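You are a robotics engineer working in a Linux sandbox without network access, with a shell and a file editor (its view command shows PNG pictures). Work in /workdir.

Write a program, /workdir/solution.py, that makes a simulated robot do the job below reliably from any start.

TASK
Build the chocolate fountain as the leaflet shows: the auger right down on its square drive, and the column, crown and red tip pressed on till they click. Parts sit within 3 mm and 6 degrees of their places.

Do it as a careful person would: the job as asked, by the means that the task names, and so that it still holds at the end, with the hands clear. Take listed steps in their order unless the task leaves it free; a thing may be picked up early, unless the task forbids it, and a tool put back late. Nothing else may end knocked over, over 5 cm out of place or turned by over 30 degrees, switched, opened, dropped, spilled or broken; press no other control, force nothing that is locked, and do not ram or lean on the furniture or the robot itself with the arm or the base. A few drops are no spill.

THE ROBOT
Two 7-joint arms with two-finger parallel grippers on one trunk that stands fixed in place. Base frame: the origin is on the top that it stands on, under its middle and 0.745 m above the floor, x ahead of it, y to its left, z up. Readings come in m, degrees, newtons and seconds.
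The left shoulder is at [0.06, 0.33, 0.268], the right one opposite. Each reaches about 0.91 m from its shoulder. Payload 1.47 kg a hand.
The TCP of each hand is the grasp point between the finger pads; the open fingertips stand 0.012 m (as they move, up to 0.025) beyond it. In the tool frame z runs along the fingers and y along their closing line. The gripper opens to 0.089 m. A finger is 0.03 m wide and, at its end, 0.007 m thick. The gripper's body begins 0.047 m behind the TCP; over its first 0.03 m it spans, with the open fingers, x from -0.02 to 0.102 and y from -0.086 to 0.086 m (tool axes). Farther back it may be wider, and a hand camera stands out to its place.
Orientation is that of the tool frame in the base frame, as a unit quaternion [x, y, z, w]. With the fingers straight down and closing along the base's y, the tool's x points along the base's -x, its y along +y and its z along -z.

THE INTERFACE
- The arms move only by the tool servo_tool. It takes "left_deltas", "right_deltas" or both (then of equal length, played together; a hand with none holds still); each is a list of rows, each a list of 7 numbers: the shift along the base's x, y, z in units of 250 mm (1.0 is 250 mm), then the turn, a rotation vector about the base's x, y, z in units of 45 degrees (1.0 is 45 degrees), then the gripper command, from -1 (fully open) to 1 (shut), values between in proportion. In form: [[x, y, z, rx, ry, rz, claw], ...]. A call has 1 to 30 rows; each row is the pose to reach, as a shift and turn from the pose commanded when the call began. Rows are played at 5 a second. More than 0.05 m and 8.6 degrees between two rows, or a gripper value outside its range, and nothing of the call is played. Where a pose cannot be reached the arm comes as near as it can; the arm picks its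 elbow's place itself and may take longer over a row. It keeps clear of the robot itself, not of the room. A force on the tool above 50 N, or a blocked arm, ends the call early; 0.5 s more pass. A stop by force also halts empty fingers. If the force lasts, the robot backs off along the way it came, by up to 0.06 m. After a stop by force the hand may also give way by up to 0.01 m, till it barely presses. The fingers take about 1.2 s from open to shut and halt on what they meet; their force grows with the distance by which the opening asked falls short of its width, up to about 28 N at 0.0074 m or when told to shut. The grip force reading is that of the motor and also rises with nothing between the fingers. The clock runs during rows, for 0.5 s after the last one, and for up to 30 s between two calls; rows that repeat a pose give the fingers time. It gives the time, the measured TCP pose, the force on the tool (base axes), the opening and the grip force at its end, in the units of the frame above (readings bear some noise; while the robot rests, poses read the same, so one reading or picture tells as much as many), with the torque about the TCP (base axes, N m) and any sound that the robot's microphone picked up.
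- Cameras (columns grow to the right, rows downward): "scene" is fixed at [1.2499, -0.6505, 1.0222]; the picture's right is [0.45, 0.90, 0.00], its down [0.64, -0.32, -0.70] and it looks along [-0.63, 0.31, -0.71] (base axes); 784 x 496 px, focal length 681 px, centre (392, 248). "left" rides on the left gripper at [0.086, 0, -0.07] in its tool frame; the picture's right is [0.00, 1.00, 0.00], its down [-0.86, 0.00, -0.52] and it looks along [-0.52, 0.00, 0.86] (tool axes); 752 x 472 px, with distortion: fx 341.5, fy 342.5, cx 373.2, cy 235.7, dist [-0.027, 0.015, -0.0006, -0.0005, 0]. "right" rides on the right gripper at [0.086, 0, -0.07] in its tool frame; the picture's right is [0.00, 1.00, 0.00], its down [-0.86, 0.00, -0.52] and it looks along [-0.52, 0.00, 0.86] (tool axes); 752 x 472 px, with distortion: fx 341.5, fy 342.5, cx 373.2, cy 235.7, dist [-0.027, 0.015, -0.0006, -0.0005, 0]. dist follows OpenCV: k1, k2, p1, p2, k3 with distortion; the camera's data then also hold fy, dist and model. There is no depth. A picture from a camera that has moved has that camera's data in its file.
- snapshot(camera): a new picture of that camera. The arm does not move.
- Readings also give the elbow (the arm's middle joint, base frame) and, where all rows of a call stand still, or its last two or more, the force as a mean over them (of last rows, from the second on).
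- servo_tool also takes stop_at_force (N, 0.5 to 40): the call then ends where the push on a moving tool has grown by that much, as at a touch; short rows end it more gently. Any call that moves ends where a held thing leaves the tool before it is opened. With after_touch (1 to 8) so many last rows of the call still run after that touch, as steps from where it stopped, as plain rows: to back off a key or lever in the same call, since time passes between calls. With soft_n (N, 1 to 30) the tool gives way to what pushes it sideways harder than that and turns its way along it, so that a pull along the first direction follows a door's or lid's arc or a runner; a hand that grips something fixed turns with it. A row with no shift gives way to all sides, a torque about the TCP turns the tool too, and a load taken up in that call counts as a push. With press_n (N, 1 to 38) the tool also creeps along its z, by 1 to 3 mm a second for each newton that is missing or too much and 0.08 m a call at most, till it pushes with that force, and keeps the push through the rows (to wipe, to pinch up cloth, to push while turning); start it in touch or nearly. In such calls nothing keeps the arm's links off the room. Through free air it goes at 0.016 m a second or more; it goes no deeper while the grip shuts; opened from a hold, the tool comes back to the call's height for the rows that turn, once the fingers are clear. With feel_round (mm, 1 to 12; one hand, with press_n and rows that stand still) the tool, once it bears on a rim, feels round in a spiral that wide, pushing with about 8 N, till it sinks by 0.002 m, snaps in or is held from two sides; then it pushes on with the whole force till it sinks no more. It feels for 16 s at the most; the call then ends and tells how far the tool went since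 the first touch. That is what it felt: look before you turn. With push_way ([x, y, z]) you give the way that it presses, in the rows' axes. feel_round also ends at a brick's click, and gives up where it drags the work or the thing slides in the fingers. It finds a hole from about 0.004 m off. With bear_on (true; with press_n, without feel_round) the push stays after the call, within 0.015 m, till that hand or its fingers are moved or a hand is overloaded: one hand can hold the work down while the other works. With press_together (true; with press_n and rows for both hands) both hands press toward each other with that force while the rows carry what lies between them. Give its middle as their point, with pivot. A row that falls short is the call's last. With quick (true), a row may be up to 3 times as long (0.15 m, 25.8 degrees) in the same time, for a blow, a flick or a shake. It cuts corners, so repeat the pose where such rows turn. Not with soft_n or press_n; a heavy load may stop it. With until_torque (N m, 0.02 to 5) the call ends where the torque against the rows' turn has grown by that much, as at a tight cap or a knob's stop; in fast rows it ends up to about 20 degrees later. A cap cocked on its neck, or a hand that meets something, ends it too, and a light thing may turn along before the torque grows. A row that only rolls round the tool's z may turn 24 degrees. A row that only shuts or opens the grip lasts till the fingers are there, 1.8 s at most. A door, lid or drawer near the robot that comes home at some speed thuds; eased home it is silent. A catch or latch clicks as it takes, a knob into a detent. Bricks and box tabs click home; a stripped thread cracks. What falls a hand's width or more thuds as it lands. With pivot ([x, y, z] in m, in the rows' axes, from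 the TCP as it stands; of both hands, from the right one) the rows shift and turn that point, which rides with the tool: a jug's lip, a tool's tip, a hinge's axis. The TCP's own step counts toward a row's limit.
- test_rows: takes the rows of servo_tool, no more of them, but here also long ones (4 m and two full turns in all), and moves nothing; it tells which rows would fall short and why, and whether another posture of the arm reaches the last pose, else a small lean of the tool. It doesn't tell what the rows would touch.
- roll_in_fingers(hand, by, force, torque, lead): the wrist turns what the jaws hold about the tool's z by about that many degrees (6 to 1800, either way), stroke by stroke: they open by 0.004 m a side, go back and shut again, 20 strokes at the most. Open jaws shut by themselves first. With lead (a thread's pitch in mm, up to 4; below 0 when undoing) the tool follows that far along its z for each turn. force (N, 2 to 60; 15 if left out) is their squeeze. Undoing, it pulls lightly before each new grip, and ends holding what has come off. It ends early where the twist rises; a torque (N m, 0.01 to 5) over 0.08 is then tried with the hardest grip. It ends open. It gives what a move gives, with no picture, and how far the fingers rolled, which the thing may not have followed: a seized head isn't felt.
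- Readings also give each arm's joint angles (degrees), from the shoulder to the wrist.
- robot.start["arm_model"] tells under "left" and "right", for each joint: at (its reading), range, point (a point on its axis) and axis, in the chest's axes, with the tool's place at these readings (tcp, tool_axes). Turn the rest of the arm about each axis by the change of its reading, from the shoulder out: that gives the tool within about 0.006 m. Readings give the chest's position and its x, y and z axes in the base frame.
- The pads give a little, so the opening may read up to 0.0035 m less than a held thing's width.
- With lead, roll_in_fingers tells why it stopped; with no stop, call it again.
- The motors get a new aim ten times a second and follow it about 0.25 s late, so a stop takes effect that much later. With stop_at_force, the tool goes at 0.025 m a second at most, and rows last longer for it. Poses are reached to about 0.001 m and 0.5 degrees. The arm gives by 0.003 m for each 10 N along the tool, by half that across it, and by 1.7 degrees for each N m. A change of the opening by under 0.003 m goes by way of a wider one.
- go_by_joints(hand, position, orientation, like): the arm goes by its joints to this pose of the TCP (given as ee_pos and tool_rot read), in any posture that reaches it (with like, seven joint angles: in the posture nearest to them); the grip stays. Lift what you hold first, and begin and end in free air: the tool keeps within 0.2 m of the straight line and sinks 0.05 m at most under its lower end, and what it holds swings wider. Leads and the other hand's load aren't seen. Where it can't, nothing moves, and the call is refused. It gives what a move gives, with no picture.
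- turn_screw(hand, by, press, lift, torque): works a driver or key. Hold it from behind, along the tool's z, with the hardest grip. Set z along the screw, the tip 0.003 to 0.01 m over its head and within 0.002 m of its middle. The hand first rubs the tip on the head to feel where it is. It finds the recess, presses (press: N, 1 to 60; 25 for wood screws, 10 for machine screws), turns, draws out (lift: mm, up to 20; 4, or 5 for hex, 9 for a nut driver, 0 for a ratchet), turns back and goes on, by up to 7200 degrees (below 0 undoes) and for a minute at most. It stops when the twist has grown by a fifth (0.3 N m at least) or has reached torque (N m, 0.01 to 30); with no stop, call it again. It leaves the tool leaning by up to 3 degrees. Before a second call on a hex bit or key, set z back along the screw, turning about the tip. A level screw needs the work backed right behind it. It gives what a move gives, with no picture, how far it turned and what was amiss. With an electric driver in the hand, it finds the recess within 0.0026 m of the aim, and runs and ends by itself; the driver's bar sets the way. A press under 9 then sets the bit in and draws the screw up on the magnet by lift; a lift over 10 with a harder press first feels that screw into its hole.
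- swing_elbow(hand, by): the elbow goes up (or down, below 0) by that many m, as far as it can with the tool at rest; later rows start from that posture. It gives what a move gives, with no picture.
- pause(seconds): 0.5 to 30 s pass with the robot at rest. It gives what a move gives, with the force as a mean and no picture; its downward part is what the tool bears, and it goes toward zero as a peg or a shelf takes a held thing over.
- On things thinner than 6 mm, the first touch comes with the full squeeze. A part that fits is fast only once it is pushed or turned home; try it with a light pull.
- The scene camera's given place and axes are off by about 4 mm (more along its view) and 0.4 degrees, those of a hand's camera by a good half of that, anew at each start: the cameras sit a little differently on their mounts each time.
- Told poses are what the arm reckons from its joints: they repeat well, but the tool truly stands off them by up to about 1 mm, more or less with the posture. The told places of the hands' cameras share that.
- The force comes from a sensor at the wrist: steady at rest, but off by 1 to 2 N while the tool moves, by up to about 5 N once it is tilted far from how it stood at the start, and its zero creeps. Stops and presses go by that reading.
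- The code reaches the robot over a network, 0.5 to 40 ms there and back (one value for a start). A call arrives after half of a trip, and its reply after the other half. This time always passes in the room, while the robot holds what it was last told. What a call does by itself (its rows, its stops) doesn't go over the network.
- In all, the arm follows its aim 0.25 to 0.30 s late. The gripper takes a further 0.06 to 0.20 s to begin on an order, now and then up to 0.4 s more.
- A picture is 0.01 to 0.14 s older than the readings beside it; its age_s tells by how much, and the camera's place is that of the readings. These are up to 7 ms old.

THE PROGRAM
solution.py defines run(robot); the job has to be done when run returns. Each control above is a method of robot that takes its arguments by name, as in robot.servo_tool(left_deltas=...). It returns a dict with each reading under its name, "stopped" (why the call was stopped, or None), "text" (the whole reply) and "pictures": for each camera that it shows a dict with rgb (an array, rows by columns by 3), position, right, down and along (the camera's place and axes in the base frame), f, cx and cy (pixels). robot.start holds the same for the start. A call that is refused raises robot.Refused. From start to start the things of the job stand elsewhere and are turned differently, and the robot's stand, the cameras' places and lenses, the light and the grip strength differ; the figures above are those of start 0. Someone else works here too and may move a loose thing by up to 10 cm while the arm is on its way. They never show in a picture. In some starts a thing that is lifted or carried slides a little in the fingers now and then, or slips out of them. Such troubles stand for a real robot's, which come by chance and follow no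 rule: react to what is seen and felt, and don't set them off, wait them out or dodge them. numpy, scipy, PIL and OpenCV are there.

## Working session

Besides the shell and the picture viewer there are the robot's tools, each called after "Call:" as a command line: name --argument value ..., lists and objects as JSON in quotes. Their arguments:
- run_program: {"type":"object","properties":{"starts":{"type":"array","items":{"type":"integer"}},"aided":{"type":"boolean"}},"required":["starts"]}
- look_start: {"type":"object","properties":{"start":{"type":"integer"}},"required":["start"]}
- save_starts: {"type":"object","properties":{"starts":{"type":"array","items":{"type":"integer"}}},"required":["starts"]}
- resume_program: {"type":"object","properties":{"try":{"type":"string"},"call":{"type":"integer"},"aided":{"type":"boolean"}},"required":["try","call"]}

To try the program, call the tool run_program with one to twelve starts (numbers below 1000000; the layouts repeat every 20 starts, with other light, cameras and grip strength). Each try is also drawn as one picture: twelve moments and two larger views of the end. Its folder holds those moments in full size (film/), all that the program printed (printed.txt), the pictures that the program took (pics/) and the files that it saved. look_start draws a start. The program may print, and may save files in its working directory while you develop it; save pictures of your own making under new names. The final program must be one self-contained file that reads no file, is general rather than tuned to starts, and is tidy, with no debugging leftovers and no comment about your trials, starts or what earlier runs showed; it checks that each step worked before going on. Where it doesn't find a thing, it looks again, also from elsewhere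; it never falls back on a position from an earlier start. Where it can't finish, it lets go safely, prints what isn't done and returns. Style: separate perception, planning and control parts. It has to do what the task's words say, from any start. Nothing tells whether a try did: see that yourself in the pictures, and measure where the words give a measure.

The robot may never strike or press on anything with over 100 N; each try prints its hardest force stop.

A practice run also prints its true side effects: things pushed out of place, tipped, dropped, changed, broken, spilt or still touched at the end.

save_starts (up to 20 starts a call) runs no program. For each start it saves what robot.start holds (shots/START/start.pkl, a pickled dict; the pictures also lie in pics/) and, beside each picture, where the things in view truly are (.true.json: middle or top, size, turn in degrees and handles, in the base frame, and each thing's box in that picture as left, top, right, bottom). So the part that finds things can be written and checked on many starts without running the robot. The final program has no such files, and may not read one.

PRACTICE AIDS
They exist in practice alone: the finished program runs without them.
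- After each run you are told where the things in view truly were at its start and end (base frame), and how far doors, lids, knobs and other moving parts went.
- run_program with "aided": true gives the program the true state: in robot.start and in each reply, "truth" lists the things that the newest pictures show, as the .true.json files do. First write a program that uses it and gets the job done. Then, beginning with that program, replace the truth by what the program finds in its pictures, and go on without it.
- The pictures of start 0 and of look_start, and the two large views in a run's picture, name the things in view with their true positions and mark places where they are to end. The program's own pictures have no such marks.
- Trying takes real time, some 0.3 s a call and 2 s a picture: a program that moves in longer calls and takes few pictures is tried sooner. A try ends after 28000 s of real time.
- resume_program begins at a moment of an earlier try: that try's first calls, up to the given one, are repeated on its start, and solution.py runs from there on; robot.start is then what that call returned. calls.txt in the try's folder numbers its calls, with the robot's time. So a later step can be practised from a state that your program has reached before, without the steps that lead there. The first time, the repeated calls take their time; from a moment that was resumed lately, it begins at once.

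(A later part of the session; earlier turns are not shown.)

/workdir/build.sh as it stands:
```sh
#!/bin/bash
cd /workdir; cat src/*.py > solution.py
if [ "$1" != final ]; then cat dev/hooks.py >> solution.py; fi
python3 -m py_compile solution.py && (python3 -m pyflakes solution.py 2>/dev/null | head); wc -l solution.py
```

Call:
run_program --starts '[700,701,702,703,704,706,714,715,716,718]'

```text
start 700: the program ran to its end; ended at 415 s after 234 calls; force stops 0; side effects: none; picture: runs/051_start700/film.png
truly, at the start (base frame, m): white auger middle [0.72, -0.085, 0.099], turned 0.0 degrees; brown spacer middle [0.199, -0.093, 0.019], turned 35.0 degrees; large fountain tier middle [0.38, -0.1, 0.023], turned 0.0 degrees; brown spacer middle [0.172, -0.174, 0.016], turned 14.0 degrees; medium fountain tier middle [0.605, -0.089, 0.023], turned -80.0 degrees; brown spacer middle [0.767, -0.156, 0.019], turned -120.0 degrees; small fountain tier middle [0.181, -0.29, 0.023], turned -130.0 degrees; fountain column middle [0.262, -0.316, 0.091], turned -94.0 degrees; copper crown middle [0.645, -0.305, 0.019], turned 0.0 degrees; red auger tip middle [0.663, -0.248, 0.02], turned 118.0 degrees; chocolate fountain leaflet middle [0.51, 0.128, 0.133], turned 1.0 degrees; chocolate fountain base middle [0.49, -0.255, 0.052], turned 0.0 degrees; blue party board middle [0.49, -0.195, 0.028], turned 0.0 degrees
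truly, at the end (base frame, m): white auger middle [0.49, -0.255, 0.153], turned 3.0 degrees; large fountain tier middle [0.49, -0.255, 0.115], turned 0.0 degrees; medium fountain tier middle [0.491, -0.255, 0.159], turned -91.0 degrees; brown spacer middle [0.49, -0.255, 0.181], turned -120.0 degrees; small fountain tier middle [0.491, -0.255, 0.203], turned -102.0 degrees; fountain column middle [0.49, -0.255, 0.145], turned -94.0 degrees; copper crown middle [0.49, -0.255, 0.227], turned -1.0 degrees; red auger tip middle [0.49, -0.255, 0.242], turned 118.0 degrees; chocolate fountain base middle [0.49, -0.255, 0.052], turned 0.0 degrees; chocolate fountain leaflet middle [0.51, 0.128, 0.133], turned 1.0 degrees; blue party board middle [0.49, -0.195, 0.028], turned 0.0 degrees
Looking again: the large tier is not where it was.
The fountain is built.

start 701: the program ran to its end; ended at 444 s after 251 calls; force stops 0; side effects: none; picture: runs/051_start701/film.png
truly, at the start (base frame, m): white auger middle [0.82, -0.085, 0.099], turned 0.0 degrees; brown spacer middle [0.311, -0.26, 0.019], turned -165.0 degrees; large fountain tier middle [0.48, -0.1, 0.023], turned 0.0 degrees; brown spacer middle [0.347, -0.172, 0.019], turned 64.0 degrees; medium fountain tier middle [0.702, -0.091, 0.023], turned 74.0 degrees; brown spacer middle [0.731, -0.375, 0.009], turned 118.0 degrees; small fountain tier middle [0.308, -0.018, 0.019], turned 173.0 degrees; fountain column middle [0.37, -0.38, 0.081], turned -67.0 degrees; copper crown middle [0.732, -0.213, 0.019], turned -22.0 degrees; red auger tip middle [0.605, -0.107, 0.02], turned 41.0 degrees; chocolate fountain leaflet middle [0.692, 0.104, 0.133], turned 1.0 degrees; chocolate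 fountain base middle [0.59, -0.255, 0.052], turned 0.0 degrees; blue party board middle [0.59, -0.195, 0.028], turned 0.0 degrees
truly, at the end (base frame, m): white auger middle [0.59, -0.255, 0.153], turned 97.0 degrees; brown spacer middle [0.59, -0.255, 0.093], turned 180.0 degrees; large fountain tier middle [0.591, -0.255, 0.115], turned 0.0 degrees; brown spacer middle [0.59, -0.255, 0.181], turned 95.0 degrees; medium fountain tier middle [0.591, -0.255, 0.159], turned 45.0 degrees; small fountain tier middle [0.59, -0.255, 0.203], turned 113.0 degrees; fountain column middle [0.59, -0.255, 0.145], turned -66.0 degrees; copper crown middle [0.59, -0.255, 0.227], turned -142.0 degrees; red auger tip middle [0.59, -0.255, 0.242], turned 42.0 degrees; chocolate fountain base middle [0.59, -0.255, 0.052], turned 0.0 degrees
The fountain is built.

start 702: the program ran to its end; ended at 589 s after 314 calls; force stops 0; side effects: none; picture: runs/051_start702/film.png
truly, at the start (base frame, m): white auger middle [0.82, -0.085, 0.099], turned 0.0 degrees; brown spacer middle [0.356, -0.374, 0.009], turned -144.0 degrees; large fountain tier middle [0.48, -0.1, 0.023], turned 0.0 degrees; brown spacer middle [0.338, -0.194, 0.019], turned -169.0 degrees; medium fountain tier middle [0.68, -0.095, 0.023], turned 0.0 degrees; brown spacer middle [0.878, -0.187, 0.019], turned 9.0 degrees; small fountain tier middle [0.294, -0.083, 0.023], turned 70.0 degrees; fountain column middle [0.459, -0.366, 0.081], turned 64.0 degrees; copper crown middle [0.75, -0.355, 0.018], turned 50.0 degrees; red auger tip middle [0.718, -0.211, 0.02], turned -108.0 degrees; chocolate fountain leaflet middle [0.639, 0.08, 0.133], turned 1.0 degrees; blue party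 board middle [0.59, -0.195, 0.028], turned 0.0 degrees; chocolate fountain base middle [0.59, -0.255, 0.052], turned 0.0 degrees
truly, at the end (base frame, m): white auger middle [0.59, -0.255, 0.153], turned 88.0 degrees; large fountain tier middle [0.59, -0.255, 0.115], turned -15.0 degrees; brown spacer middle [0.59, -0.255, 0.137], turned -139.0 degrees; medium fountain tier middle [0.59, -0.254, 0.159], turned -30.0 degrees; brown spacer middle [0.59, -0.254, 0.181], turned -67.0 degrees; small fountain tier middle [0.59, -0.255, 0.203], turned -5.0 degrees; fountain column middle [0.59, -0.255, 0.145], turned 63.0 degrees; copper crown middle [0.59, -0.255, 0.227], turned 54.0 degrees; red auger tip middle [0.59, -0.255, 0.242], turned 0.0 degrees; chocolate fountain base middle [0.59, -0.255, 0.052], turned 0.0 degrees
Looking again: the red tip is not where it was.
The fountain is built.

start 703: the program ran to its end; ended at 371 s after 219 calls; force stops 0; side effects: none; picture: runs/051_start703/film.png
truly, at the start (base frame, m): white auger middle [0.77, -0.085, 0.099], turned 0.0 degrees; brown spacer middle [0.221, -0.225, 0.016], turned 76.0 degrees; large fountain tier middle [0.43, -0.1, 0.023], turned 0.0 degrees; brown spacer middle [0.33, -0.273, 0.019], turned -80.0 degrees; medium fountain tier middle [0.674, -0.083, 0.023], turned 118.0 degrees; brown spacer middle [0.836, -0.265, 0.019], turned 125.0 degrees; small fountain tier middle [0.302, -0.124, 0.023], turned 173.0 degrees; fountain column middle [0.407, -0.338, 0.091], turned 71.0 degrees; copper crown middle [0.684, -0.254, 0.019], turned -14.0 degrees; red auger tip middle [0.695, -0.177, 0.02], turned -86.0 degrees; chocolate fountain base middle [0.54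, -0.255, 0.052], turned 0.0 degrees; blue party board middle [0.54, -0.195, 0.028], turned 0.0 degrees; chocolate fountain leaflet middle [0.576, 0.123, 0.133], turned -2.0 degrees
truly, at the end (base frame, m): white auger middle [0.54, -0.255, 0.153], turned 0.0 degrees; brown spacer middle [0.54, -0.255, 0.137], turned 137.0 degrees; large fountain tier middle [0.54, -0.255, 0.115], turned 60.0 degrees; brown spacer middle [0.54, -0.256, 0.093], turned -80.0 degrees; medium fountain tier middle [0.54, -0.255, 0.159], turned 102.0 degrees; brown spacer middle [0.54, -0.256, 0.181], turned 139.0 degrees; small fountain tier middle [0.54, -0.255, 0.203], turned 159.0 degrees; fountain column middle [0.54, -0.255, 0.145], turned 71.0 degrees; copper crown middle [0.54, -0.255, 0.227], turned -13.0 degrees; red auger tip middle [0.54, -0.255, 0.242], turned -86.0 degrees; chocolate fountain base middle [0.54, -0.255, 0.052], turned 0.0 degrees
The fountain is built.

start 704: the program ran to its end; ended at 468 s after 262 calls; force stops 0; side effects: none; picture: runs/051_start704/film.png
truly, at the start (base frame, m): white auger middle [0.72, -0.085, 0.099], turned 0.0 degrees; brown spacer middle [0.157, -0.1, 0.009], turned -157.0 degrees; large fountain tier middle [0.38, -0.1, 0.023], turned 0.0 degrees; brown spacer middle [0.175, -0.196, 0.018], turned 115.0 degrees; medium fountain tier middle [0.644, -0.086, 0.023], turned -1.0 degrees; brown spacer middle [0.768, -0.122, 0.019], turned 169.0 degrees; small fountain tier middle [0.32, -0.216, 0.023], turned 84.0 degrees; fountain column middle [0.216, -0.287, 0.091], turned -62.0 degrees; copper crown middle [0.631, -0.294, 0.019], turned 106.0 degrees; red auger tip middle [0.684, -0.163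, 0.02], turned 33.0 degrees; chocolate fountain leaflet middle [0.47, 0.112, 0.133], turned 1.0 degrees; chocolate fountain base middle [0.49, -0.255, 0.052], turned 0.0 degrees; blue party board middle [0.49, -0.195, 0.028], turned 0.0 degrees
truly, at the end (base frame, m): white auger middle [0.49, -0.255, 0.153], turned 0.0 degrees; brown spacer middle [0.49, -0.255, 0.181], turned -112.0 degrees; large fountain tier middle [0.491, -0.255, 0.115], turned 30.0 degrees; medium fountain tier middle [0.49, -0.254, 0.159], turned -30.0 degrees; brown spacer middle [0.49, -0.256, 0.137], turned 169.0 degrees; small fountain tier middle [0.49, -0.255, 0.203], turned 85.0 degrees; fountain column middle [0.49, -0.255, 0.145], turned -62.0 degrees; copper crown middle [0.49, -0.255, 0.227], turned 106.0 degrees; red auger tip middle [0.49, -0.255, 0.242], turned 33.0 degrees; chocolate fountain base middle [0.49, -0.255, 0.052], turned 0.0 degrees; chocolate fountain leaflet middle [0.47, 0.112, 0.133], turned 1.0 degrees; blue party board middle [0.49, -0.195, 0.028], turned 0.0 degrees
Looking again: the spacer is not where it was.
The fountain is built.

start 706: the program ran to its end; ended at 384 s after 216 calls; force stops 0; side effects: none; picture: runs/051_start706/film.png
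truly, at the start (base frame, m): white auger middle [0.72, -0.085, 0.099], turned 0.0 degrees; brown spacer middle [0.205, -0.003, 0.009], turned 105.0 degrees; large fountain tier middle [0.38, -0.1, 0.023], turned 0.0 degrees; brown spacer middle [0.169, -0.274, 0.016], turned 19.0 degrees; medium fountain tier middle [0.815, -0.107, 0.02], turned -155.0 degrees; brown spacer middle [0.762, -0.23, 0.019], turned -116.0 degrees; small fountain tier middle [0.211, -0.111, 0.023], turned 147.0 degrees; fountain column middle [0.307, -0.259, 0.091], turned -177.0 degrees; copper crown middle [0.688, -0.327, 0.019], turned 57.0 degrees; red auger tip middle [0.609, -0.154, 0.02], turned 118.0 degrees; chocolate fountain leaflet middle [0.531, 0.116, 0.133], turned 1.0 degrees; chocolate fountain base middle [0.49, -0.255, 0.052], turned 0.0 degrees; blue party board middle [0.49, -0.195, 0.028], turned 0.0 degrees
truly, at the end (base frame, m): white auger middle [0.49, -0.255, 0.153], turned 2.0 degrees; large fountain tier middle [0.49, -0.256, 0.115], turned 45.0 degrees; medium fountain tier middle [0.49, -0.255, 0.159], turned -169.0 degrees; small fountain tier middle [0.49, -0.255, 0.203], turned 165.0 degrees; fountain column middle [0.49, -0.255, 0.145], turned -176.0 degrees; copper crown middle [0.49, -0.255, 0.227], turned 56.0 degrees; red auger tip middle [0.49, -0.255, 0.242], turned 118.0 degrees; chocolate fountain base middle [0.49, -0.255, 0.052], turned 0.0 degrees; blue party board middle [0.49, -0.195, 0.028], turned 0.0 degrees
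The fountain is built.

start 714: the program ran to its end; ended at 378 s after 218 calls; force stops 0; side effects: none; picture: runs/051_start714/film.png
truly, at the start (base frame, m): white auger middle [0.72, -0.085, 0.099], turned 0.0 degrees; brown spacer middle [0.297, -0.234, 0.019], turned -6.0 degrees; large fountain tier middle [0.38, -0.1, 0.023], turned 0.0 degrees; brown spacer middle [0.22, -0.172, 0.019], turned -118.0 degrees; medium fountain tier middle [0.768, -0.192, 0.023], turned 113.0 degrees; brown spacer middle [0.76, -0.319, 0.019], turned 98.0 degrees; small fountain tier middle [0.278, -0.356, 0.022], turned 13.0 degrees; fountain column middle [0.219, -0.244, 0.091], turned -64.0 degrees; copper crown middle [0.659, -0.346, 0.019], turned 138.0 degrees; red auger tip middle [0.652, -0.214, 0.02], turned 98.0 degrees; chocolate fountain leaflet middle [0.524, 0.147, 0.133], turned 1.0 degrees; chocolate fountain base middle [0.49, -0.255, 0.052], turned 0.0 degrees; blue party board middle [0.49, -0.195, 0.028], turned 0.0 degrees
truly, at the end (base frame, m): white auger middle [0.491, -0.255, 0.153], turned 0.0 degrees; large fountain tier middle [0.491, -0.255, 0.115], turned 0.0 degrees; medium fountain tier middle [0.491, -0.255, 0.159], turned 97.0 degrees; brown spacer middle [0.491, -0.255, 0.181], turned 98.0 degrees; small fountain tier middle [0.491, -0.255, 0.203], turned 13.0 degrees; fountain column middle [0.49, -0.255, 0.145], turned -63.0 degrees; copper crown middle [0.49, -0.255, 0.227], turned 138.0 degrees; red auger tip middle [0.49, -0.255, 0.242], turned 99.0 degrees; chocolate fountain base middle [0.49, -0.255, 0.052], turned 0.0 degrees; blue party board middle [0.49, -0.195, 0.028], turned 0.0 degrees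; chocolate fountain leaflet middle [0.524, 0.147, 0.133], turned 1.0 degrees
The fountain is built.

start 715: the program ran to its end; ended at 781 s after 368 calls; force stops 0; side effects: none; picture: runs/051_start715/film.png
truly, at the start (base frame, m): white auger middle [0.77, -0.085, 0.099], turned 0.0 degrees; brown spacer middle [0.216, -0.262, 0.015], turned -4.0 degrees; large fountain tier middle [0.43, -0.1, 0.023], turned 0.0 degrees; brown spacer middle [0.397, -0.328, 0.019], turned 73.0 degrees; medium fountain tier middle [0.666, -0.08, 0.023], turned -133.0 degrees; brown spacer middle [0.823, -0.099, 0.019], turned -115.0 degrees; small fountain tier middle [0.226, -0.127, 0.022], turned -141.0 degrees; fountain column middle [0.296, -0.218, 0.091], turned -81.0 degrees; copper crown middle [0.692, -0.257, 0.019], turned 45.0 degrees; red auger tip middle [0.556, -0.106, 0.02], turned -154.0 degrees; chocolate fountain base middle [0.54, -0.255, 0.052], turned 0.0 degrees; chocolate fountain leaflet middle [0.532, 0.105, 0.133], turned 2.0 degrees; blue party board middle [0.54, -0.195, 0.028], turned 0.0 degrees
truly, at the end (base frame, m): white auger middle [0.54, -0.255, 0.153], turned 7.0 degrees; brown spacer middle [0.54, -0.255, 0.093], turned 43.0 degrees; large fountain tier middle [0.54, -0.255, 0.115], turned 45.0 degrees; brown spacer middle [0.54, -0.255, 0.137], turned 59.0 degrees; medium fountain tier middle [0.54, -0.256, 0.159], turned -163.0 degrees; brown spacer middle [0.823, -0.099, 0.019], turned -115.0 degrees; small fountain tier middle [0.226, -0.127, 0.022], turned -141.0 degrees; fountain column middle [0.54, -0.255, 0.145], turned -87.0 degrees; copper crown middle [0.692, -0.257, 0.019], turned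 45.0 degrees; red auger tip middle [0.556, -0.106, 0.02], turned -154.0 degrees; chocolate fountain base middle [0.54, -0.255, 0.052], turned 0.0 degrees
Looking again: a part has popped loose.
Looking again: the spacer is not where it was.
Looking again: the spacer is not where it was.
Looking again: the hand met something on its way to the spacer.
Looking again: the hand met something on its way to the spacer.
Looking again: the hand met something on its way to the spacer.
Looking again: the hand met something on its way to the spacer.
Looking again: the hand met something on its way to the spacer.
Not finished: the hand met something on its way to the spacer. Still to be put on: spacer, small tier, crown, red tip.

start 716: the program ran to its end; ended at 355 s after 207 calls; force stops 0; side effects: none; picture: runs/051_start716/film.png
truly, at the start (base frame, m): white auger middle [0.72, -0.085, 0.099], turned 0.0 degrees; brown spacer middle [0.34, -0.235, 0.019], turned 0.0 degrees; large fountain tier middle [0.38, -0.1, 0.023], turned 0.0 degrees; brown spacer middle [0.487, -0.036, 0.018], turned 92.0 degrees; medium fountain tier middle [0.591, -0.082, 0.023], turned -152.0 degrees; brown spacer middle [0.71, -0.16, 0.019], turned 21.0 degrees; small fountain tier middle [0.197, -0.124, 0.023], turned 155.0 degrees; fountain column middle [0.24, -0.316, 0.091], turned -21.0 degrees; copper crown middle [0.67, -0.27, 0.019], turned 68.0 degrees; red auger tip middle [0.65, -0.197, 0.02], turned 55.0 degrees; chocolate fountain leaflet middle [0.529, 0.117, 0.133], turned -1.0 degrees; chocolate fountain base middle [0.49, -0.255, 0.052], turned 0.0 degrees; blue party board middle [0.49, -0.195, 0.028], turned 0.0 degrees
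truly, at the end (base frame, m): white auger middle [0.49, -0.255, 0.153], turned 5.0 degrees; large fountain tier middle [0.491, -0.255, 0.115], turned 45.0 degrees; brown spacer middle [0.49, -0.255, 0.093], turned 93.0 degrees; medium fountain tier middle [0.49, -0.254, 0.159], turned -167.0 degrees; brown spacer middle [0.491, -0.255, 0.181], turned 21.0 degrees; small fountain tier middle [0.49, -0.254, 0.203], turned 156.0 degrees; fountain column middle [0.49, -0.255, 0.145], turned -21.0 degrees; copper crown middle [0.49, -0.255, 0.227], turned 69.0 degrees; red auger tip middle [0.49, -0.255, 0.242], turned 58.0 degrees; chocolate fountain base middle [0.49, -0.255, 0.052], turned 0.0 degrees; blue party board middle [0.49, -0.195, 0.028], turned 0.0 degrees
The fountain is built.

start 718: the program ran to its end; ended at 415 s after 235 calls; force stops 0; side effects: none; picture: runs/051_start718/film.png
truly, at the start (base frame, m): white auger middle [0.77, -0.085, 0.099], turned 0.0 degrees; brown spacer middle [0.357, -0.26, 0.019], turned -6.0 degrees; large fountain tier middle [0.43, -0.1, 0.023], turned 0.0 degrees; brown spacer middle [0.272, -0.052, 0.019], turned 27.0 degrees; medium fountain tier middle [0.63, -0.095, 0.023], turned 0.0 degrees; brown spacer middle [0.781, -0.169, 0.019], turned -108.0 degrees; small fountain tier middle [0.291, -0.15, 0.023], turned 99.0 degrees; fountain column middle [0.245, -0.319, 0.091], turned -18.0 degrees; copper crown middle [0.695, -0.305, 0.019], turned 0.0 degrees; red auger tip middle [0.692, -0.218, 0.02], turned -6.0 degrees; chocolate fountain leaflet middle [0.639, 0.117, 0.133], turned 6.0 degrees; chocolate fountain base middle [0.54, -0.255, 0.052], turned 0.0 degrees;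 blue party board middle [0.54, -0.195, 0.028], turned 0.0 degrees
truly, at the end (base frame, m): white auger middle [0.54, -0.255, 0.153], turned 3.0 degrees; brown spacer middle [0.54, -0.255, 0.137], turned -1.0 degrees; large fountain tier middle [0.54, -0.255, 0.115], turned 0.0 degrees; brown spacer middle [0.54, -0.254, 0.093], turned 73.0 degrees; medium fountain tier middle [0.54, -0.255, 0.159], turned -21.0 degrees; brown spacer middle [0.54, -0.255, 0.181], turned -108.0 degrees; small fountain tier middle [0.54, -0.254, 0.203], turned 112.0 degrees; fountain column middle [0.54, -0.255, 0.145], turned -18.0 degrees; copper crown middle [0.54, -0.255, 0.227], turned 0.0 degrees; red auger tip middle [0.54, -0.255, 0.242], turned -5.0 degrees; chocolate fountain base middle [0.54, -0.255, 0.052], turned 0.0 degrees
Looking again: the small tier is not in the fingers.
The fountain is built.
```

View /workdir/runs/051_start715/film.png

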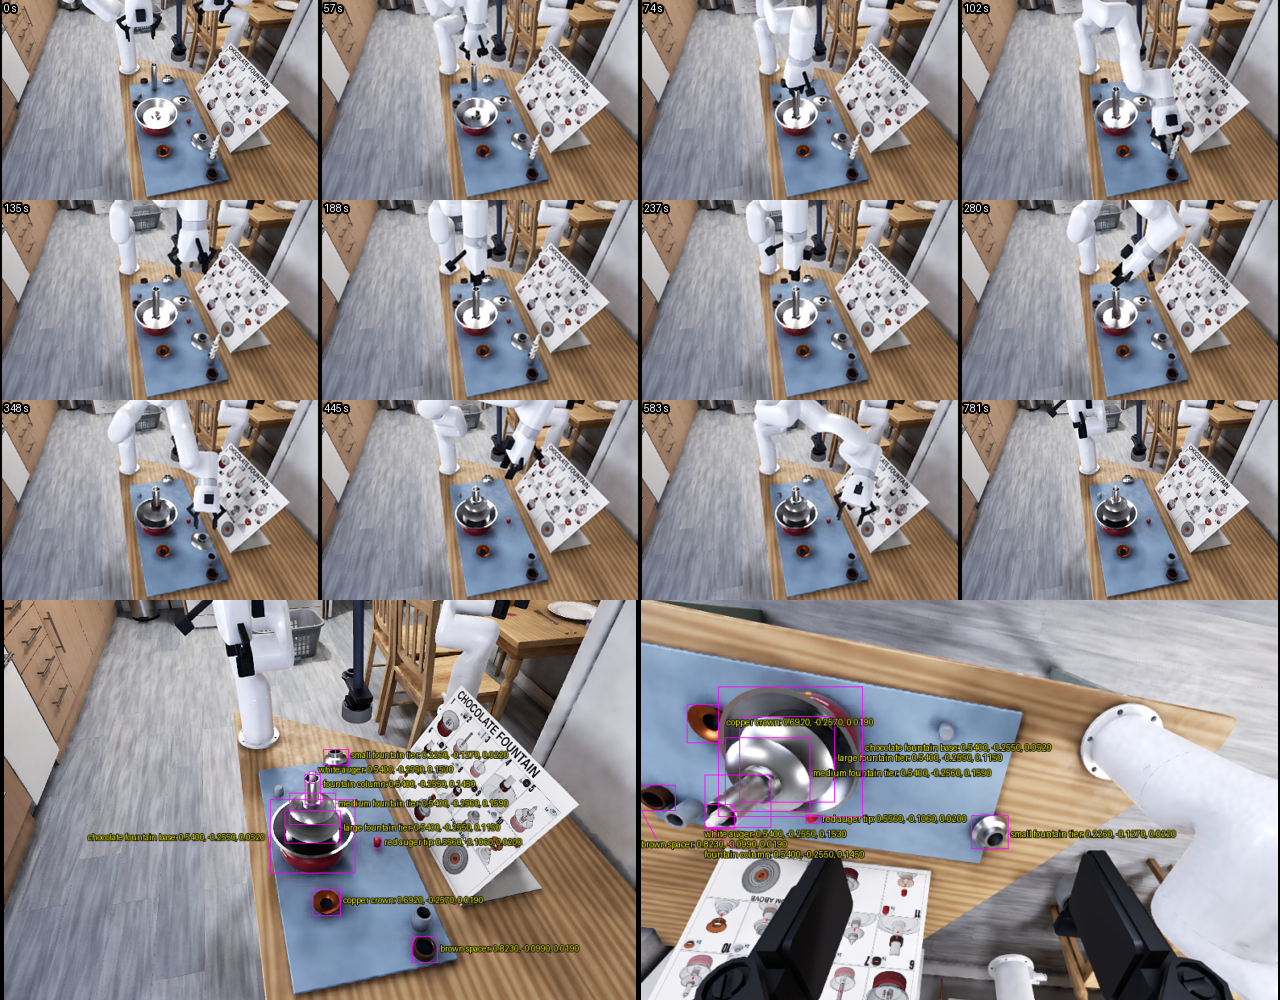

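```bash
cd /workdir; ls runs/051_start715/pics | tr '\n' ' ' | cut -c1-3000; echo; grep -n snapshot runs/051_start715/calls.txt | awk '{printf "%s:%s ", $1, $2}' | sed 's/[0-9]*:\([0-9]*:\)/\1/g'; echo; grep -v "servo_tool\|snapshot" runs/051_start715/calls.txt
```

```text
000_left.json 000_left.png 000_right.json 000_right.png 000_scene.json 000_scene.png 004_right.json 004_right.png 011_right.json 011_right.png 013_right.json 013_right.png 017_right.json 017_right.png 019_right.json 019_right.png 022_right.json 022_right.png 025_right.json 025_right.png 032_right.json 032_right.png 041_right.json 041_right.png 048_right.json 048_right.png 052_right.json 052_right.png 068_right.json 068_right.png 077_right.json 077_right.png 085_right.json 085_right.png 087_right.json 087_right.png 091_right.json 091_right.png 094_right.json 094_right.png 109_right.json 109_right.png 112_right.json 112_right.png 117_right.json 117_right.png 136_right.json 136_right.png 139_right.json 139_right.png 147_right.json 147_right.png 153_right.json 153_right.png 160_right.json 160_right.png 163_right.json 163_right.png 173_right.json 173_right.png 180_right.json 180_right.png 184_right.json 184_right.png 187_right.json 187_right.png 192_right.json 192_right.png 198_right.json 198_right.png 201_right.json 201_right.png 205_right.json 205_right.png 210_right.json 210_right.png 217_right.json 217_right.png 223_right.json 223_right.png 227_right.json 227_right.png 231_right.json 231_right.png 235_right.json 235_right.png 245_right.json 245_right.png 253_right.json 253_right.png 255_right.json 255_right.png 259_right.json 259_right.png 261_right.json 261_right.png 272_right.json 272_right.png 276_right.json 276_right.png 279_right.json 279_right.png 290_right.json 290_right.png 295_right.json 295_right.png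 297_right.json 297_right.png 301_right.json 301_right.png 303_right.json 303_right.png 308_right.json 308_right.png 313_right.json 313_right.png 318_right.json 318_right.png 320_right.json 320_right.png 324_right.json 324_right.png 326_right.json 326_right.png 332_right.json 332_right.png 337_right.json 337_right.png 342_right.json 342_right.png 344_right.json 344_right.png 348_right.json 348_right.png 350_right.json 350_right.png 355_right.json 355_right.png 360_right.json 360_right.png 364_right.json 364_right.png 366_right.json 366_right.png 371_right.json 371_right.png 373_right.json 373_right.png 379_right.json 379_right.png 384_right.json 384_right.png 388_right.json 388_right.png 390_right.json 390_right.png 395_right.json 395_right.png 397_right.json 397_right.png 403_right.json 403_right.png 

3:7.9 9:14.0 11:16.5 14:19.4 16:21.9 18:56.7 21:60.9 26:67.7 34:77.9 39:91.1 42:95.4 55:121.0 62:134.8 69:142.8 71:145.9 75:150.1 77:153.2 90:203.5 93:207.8 97:215.3 113:250.3 116:254.5 123:264.1 129:276.8 135:285.0 138:289.2 147:299.2 153:311.1 157:319.0 160:323.2 164:329.5 170:340.8 173:346.5 176:350.7 181:358.5 187:368.7 193:377.6 197:381.1 201:385.0 204:389.2 214:404.1 221:411.2 223:413.6 227:417.7 229:420.1 239:455.2 243:458.4 246:462.8 256:476.3 261:481.9 263:484.3 267:488.4 269:491.5 273:527.6 278:537.0 283:541.9 285:544.3 289:548.6 291:551.0 296:586.8 301:596.1 306:601.0 308:603.4 312:607.4 314:610.6 318:646.7 323:656.2 327:661.2 329:663.5 334:668.6 336:671.7 341:709.5 346:719.3 350:724.1 352:726.5 357:731.4 359:733.7 364:770.8 
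7 13.2 s swing_elbow
48 110.8 s swing_elbow
50 112.8 s swing_elbow
52 115.0 s swing_elbow
54 121.0 s swing_elbow
64 138.1 s swing_elbow
66 140.4 s swing_elbow
68 142.8 s swing_elbow
73 148.9 s swing_elbow
85 199.4 s swing_elbow
88 202.7 s swing_elbow
112 250.3 s swing_elbow
134 285.0 s swing_elbow
142 294.9 s swing_elbow
156 319.0 s swing_elbow
191 376.4 s swing_elbow
216 406.8 s swing_elbow
219 410.4 s swing_elbow
225 416.6 s swing_elbow
231 446.4 s swing_elbow
234 449.9 s swing_elbow
266 488.3 s swing_elbow
287 547.5 s swing_elbow
293 584.6 s swing_elbow
311 607.4 s swing_elbow
331 666.4 s swing_elbow
333 668.5 s swing_elbow
338 707.1 s swing_elbow
354 729.1 s swing_elbow
356 731.3 s swing_elbow
361 768.5 s swing_elbow
```

```bash
cd /workdir; ./build.sh; ls -d runs/*start*15 runs/*start*35 runs/*start*55 runs/*start*75 runs/*start*95 2>/dev/null; cat > tmp/m715.py <<'E'
import cv2, numpy as np
ims=[cv2.resize(cv2.imread(f'/workdir/runs/051_start715/pics/{n:03d}_right.png'),None,fx=0.55,fy=0.55) for n in (48,52,68,231,235,245,272,276,279)]
cv2.imwrite('/workdir/tmp/m715.png',np.vstack([np.hstack(ims[i:i+3]) for i in (0,3,6)]))
E
python3 tmp/m715.py
```

```text
2270 solution.py
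runs/013_start55
runs/014_start75
runs/019_start215
runs/020_start2115
runs/031_start415
runs/051_start715
```

Call:
run_program --starts '[715]'

```text
start 715: the program ran to its end; ended at 438 s after 256 calls; force stops 0; side effects: none; picture: runs/052_start715/film.png
truly, at the start (base frame, m): white auger middle [0.77, -0.085, 0.099], turned 0.0 degrees; brown spacer middle [0.216, -0.262, 0.015], turned -4.0 degrees; large fountain tier middle [0.43, -0.1, 0.023], turned 0.0 degrees; brown spacer middle [0.397, -0.328, 0.019], turned 73.0 degrees; medium fountain tier middle [0.666, -0.08, 0.023], turned -133.0 degrees; brown spacer middle [0.823, -0.099, 0.019], turned -115.0 degrees; small fountain tier middle [0.226, -0.127, 0.022], turned -141.0 degrees; fountain column middle [0.296, -0.218, 0.091], turned -81.0 degrees; copper crown middle [0.692, -0.257, 0.019], turned 45.0 degrees; red auger tip middle [0.556, -0.106, 0.02], turned -154.0 degrees; chocolate fountain base middle [0.54, -0.255, 0.052], turned 0.0 degrees; chocolate fountain leaflet middle [0.532, 0.105, 0.133], turned 2.0 degrees; blue party board middle [0.54, -0.195, 0.028], turned 0.0 degrees
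truly, at the end (base frame, m): white auger middle [0.54, -0.255, 0.153], turned -3.0 degrees; brown spacer middle [0.54, -0.254, 0.093], turned 42.0 degrees; large fountain tier middle [0.54, -0.256, 0.115], turned 45.0 degrees; brown spacer middle [0.54, -0.255, 0.137], turned 73.0 degrees; medium fountain tier middle [0.54, -0.254, 0.159], turned -163.0 degrees; brown spacer middle [0.54, -0.255, 0.181], turned -112.0 degrees; small fountain tier middle [0.54, -0.255, 0.203], turned -126.0 degrees; fountain column middle [0.54, -0.255, 0.145], turned -81.0 degrees; copper crown middle [0.54, -0.255, 0.227], turned 46.0 degrees; red auger tip middle [0.54, -0.255, 0.242], turned -154.0 degrees; chocolate fountain base middle [0.54, -0.255, 0.052], turned 0.0 degrees
Looking again: the spacer is not in the fingers.
The fountain is built.
t 438.4 wall 813 looks 51
```

View /workdir/tmp/m715.png

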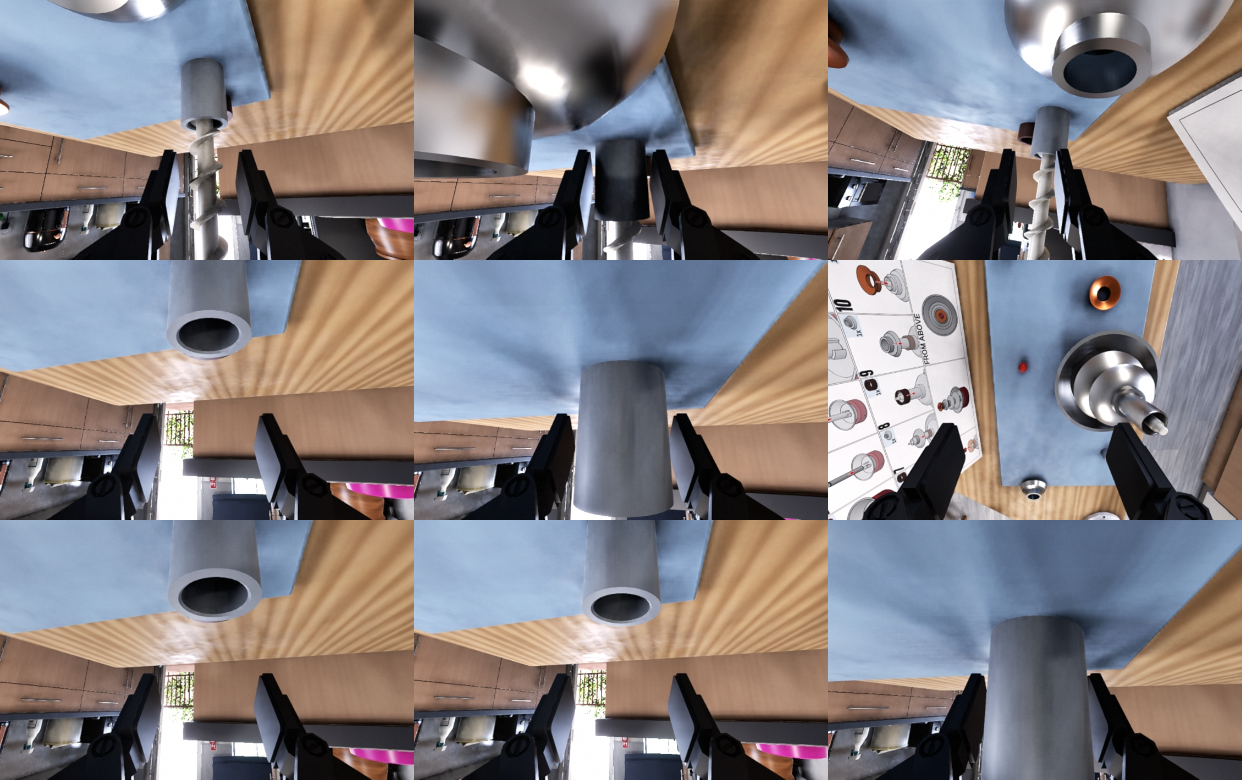

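```bash
cd /workdir; L=runs/052_start715/log.txt; grep -n "HOVER\|SETBACK\|SURVEY\|HEARD" $L | cut -c1-140; sed -n '/SURVEY/,+14p' $L | head -16 | cut -c1-120
```

```text
16: 21.4 #15 SURVEY mount [-0.4  0.7  0.6] [ 0.2 -1.   0.4] done 0
31: 52.0 #16 HOVER take k 1 merit 1.95 slack 17.2
42: 62.9 #24 HOVER put_on k 9 merit 2.00 slack 22.0
51: 71.4 #30 move<press<go_home [ 541.9 -254.   229.1] [-164.7    9.9    0.5] F [-0.8 -0.4  2.9] w29.6 q   foot[ 541.1 -256.1   63.9]  HEARD
68: 86.5 #44 HOVER take k 0 merit 1.58 slack 15.2
79: 98.5 #52 HOVER put_on k 16 merit 4.00 slack 3.6
90:115.8 #59 HOVER feel_top<seat_auger<secure k 0 merit 2.00 slack 21.2
95:128.4 #63 HOVER take k 0 merit 1.63 slack 11.5
106:140.9 #71 HOVER put_on k 4 merit 2.00 slack 5.2
124:162.3 #83 HOVER take k 0 merit 1.93 slack 10.8
138:175.5 #94 HOVER put_on k 5 merit 2.00 slack 13.2
157:198.7 #107 HOVER take k 0 merit 1.59 slack 8.3
167:209.6 #114 HOVER put_on k 3 merit 2.00 slack 11.2
183:232.9 #124 HOVER take k 0 merit 1.62 slack 11.4
193:243.6 #131 HOVER put_on k 9 merit 2.00 slack 19.2
210:262.4 #142 HOVER take k 0 merit 0.97 slack 2.3
218:270.4 #148 SETBACK the spacer is not in the fingers
241:299.4 #170 SURVEY mount [-1.1  0.8  0.6] [ 0.3 -0.4  0.1] done 6
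253:321.2 #174 HOVER take k 0 merit 0.72 slack 1.6
265:333.9 #183 HOVER put_on k 8 merit 2.00 slack 12.0
280:349.0 #192 HOVER take k 3 merit 2.00 slack 13.2
291:360.9 #200 HOVER put_on k 9 merit 2.00 slack 19.2
310:377.5 #213 HOVER take k 3 merit 1.77 slack 2.7
320:387.9 #220 HOVER put_on k 9 merit 2.00 slack 22.0
329:394.9 #226 move<press<go_home [ 541.1 -254.8  245.5] [-165.1   -0.3    0. ] F [-1.4  0.5  3.2] w55.6 q   foot[ 541.2 -255.9  217.8]  HEA
337:402.1 #231 HOVER take k 0 merit 2.00 slack 12.1
347:412.0 #238 HOVER put_on k 12 merit 2.00 slack 3.8
360:421.4 #247 move<press<go_home [ 540.5 -253.1  263.2] [-119.7   -0.4    0.2] F [ 0.1 -0.2  6.5] w18.0 q   foot[ 542.1 -254.8  231.7]  HEA
368:426.8 #252 HOVER feel_top<seat_auger<secure k 12 merit 2.00 slack 21.2
 21.4 #15 SURVEY mount [-0.4  0.7  0.6] [ 0.2 -1.   0.4] done 0
 21.4 #15     base@[ 541. -256.   10.] t0.0 s0.76
 21.4 #15     crown@[ 693.1 -258.1   10. ] t0.0 s0.85
 21.4 #15     spacer@[ 397.9 -329.    10. ] t0.0 s0.81
 21.4 #15     spacer@[ 824.5 -100.1   10. ] t0.0 s0.74
 21.4 #15     column@[ 296.8 -218.7   10. ] t0.0 s0.76
 21.4 #15     spacer@[ 220.  -263.     5.7] t18.3 s0.80
 21.4 #15     medium tier@[667.3 -80.9  10. ] t0.0 s0.69
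 21.4 #15     large tier@[ 431.1 -101.    10. ] t0.0 s0.67
 21.4 #15     red tip@[ 557.2 -106.9   10. ] t0.0 s0.66
 21.4 #15     small tier@[ 230.6 -127.7    9.5] t17.5 s0.64
 21.4 #15     auger@[772.  -85.   10.2] t0.9 s0.54
 21.4 #15     peg@[ 340.9 -306.    10. ] t0.0 s0.59
 21.4 #15     cup@[771.4 -86.4  10. ] t0.0 s0.55
 52.0 #16 follow<travel<hover [ 298.3 -218.3  234.4] [-164.5   10.3   -0.2] F [-0.2  0.1  0. ] w50.0 q [50, -36, -22, 14
299.4 #170 SURVEY mount [-1.1  0.8  0.6] [ 0.3 -0.4  0.1] done 6
```

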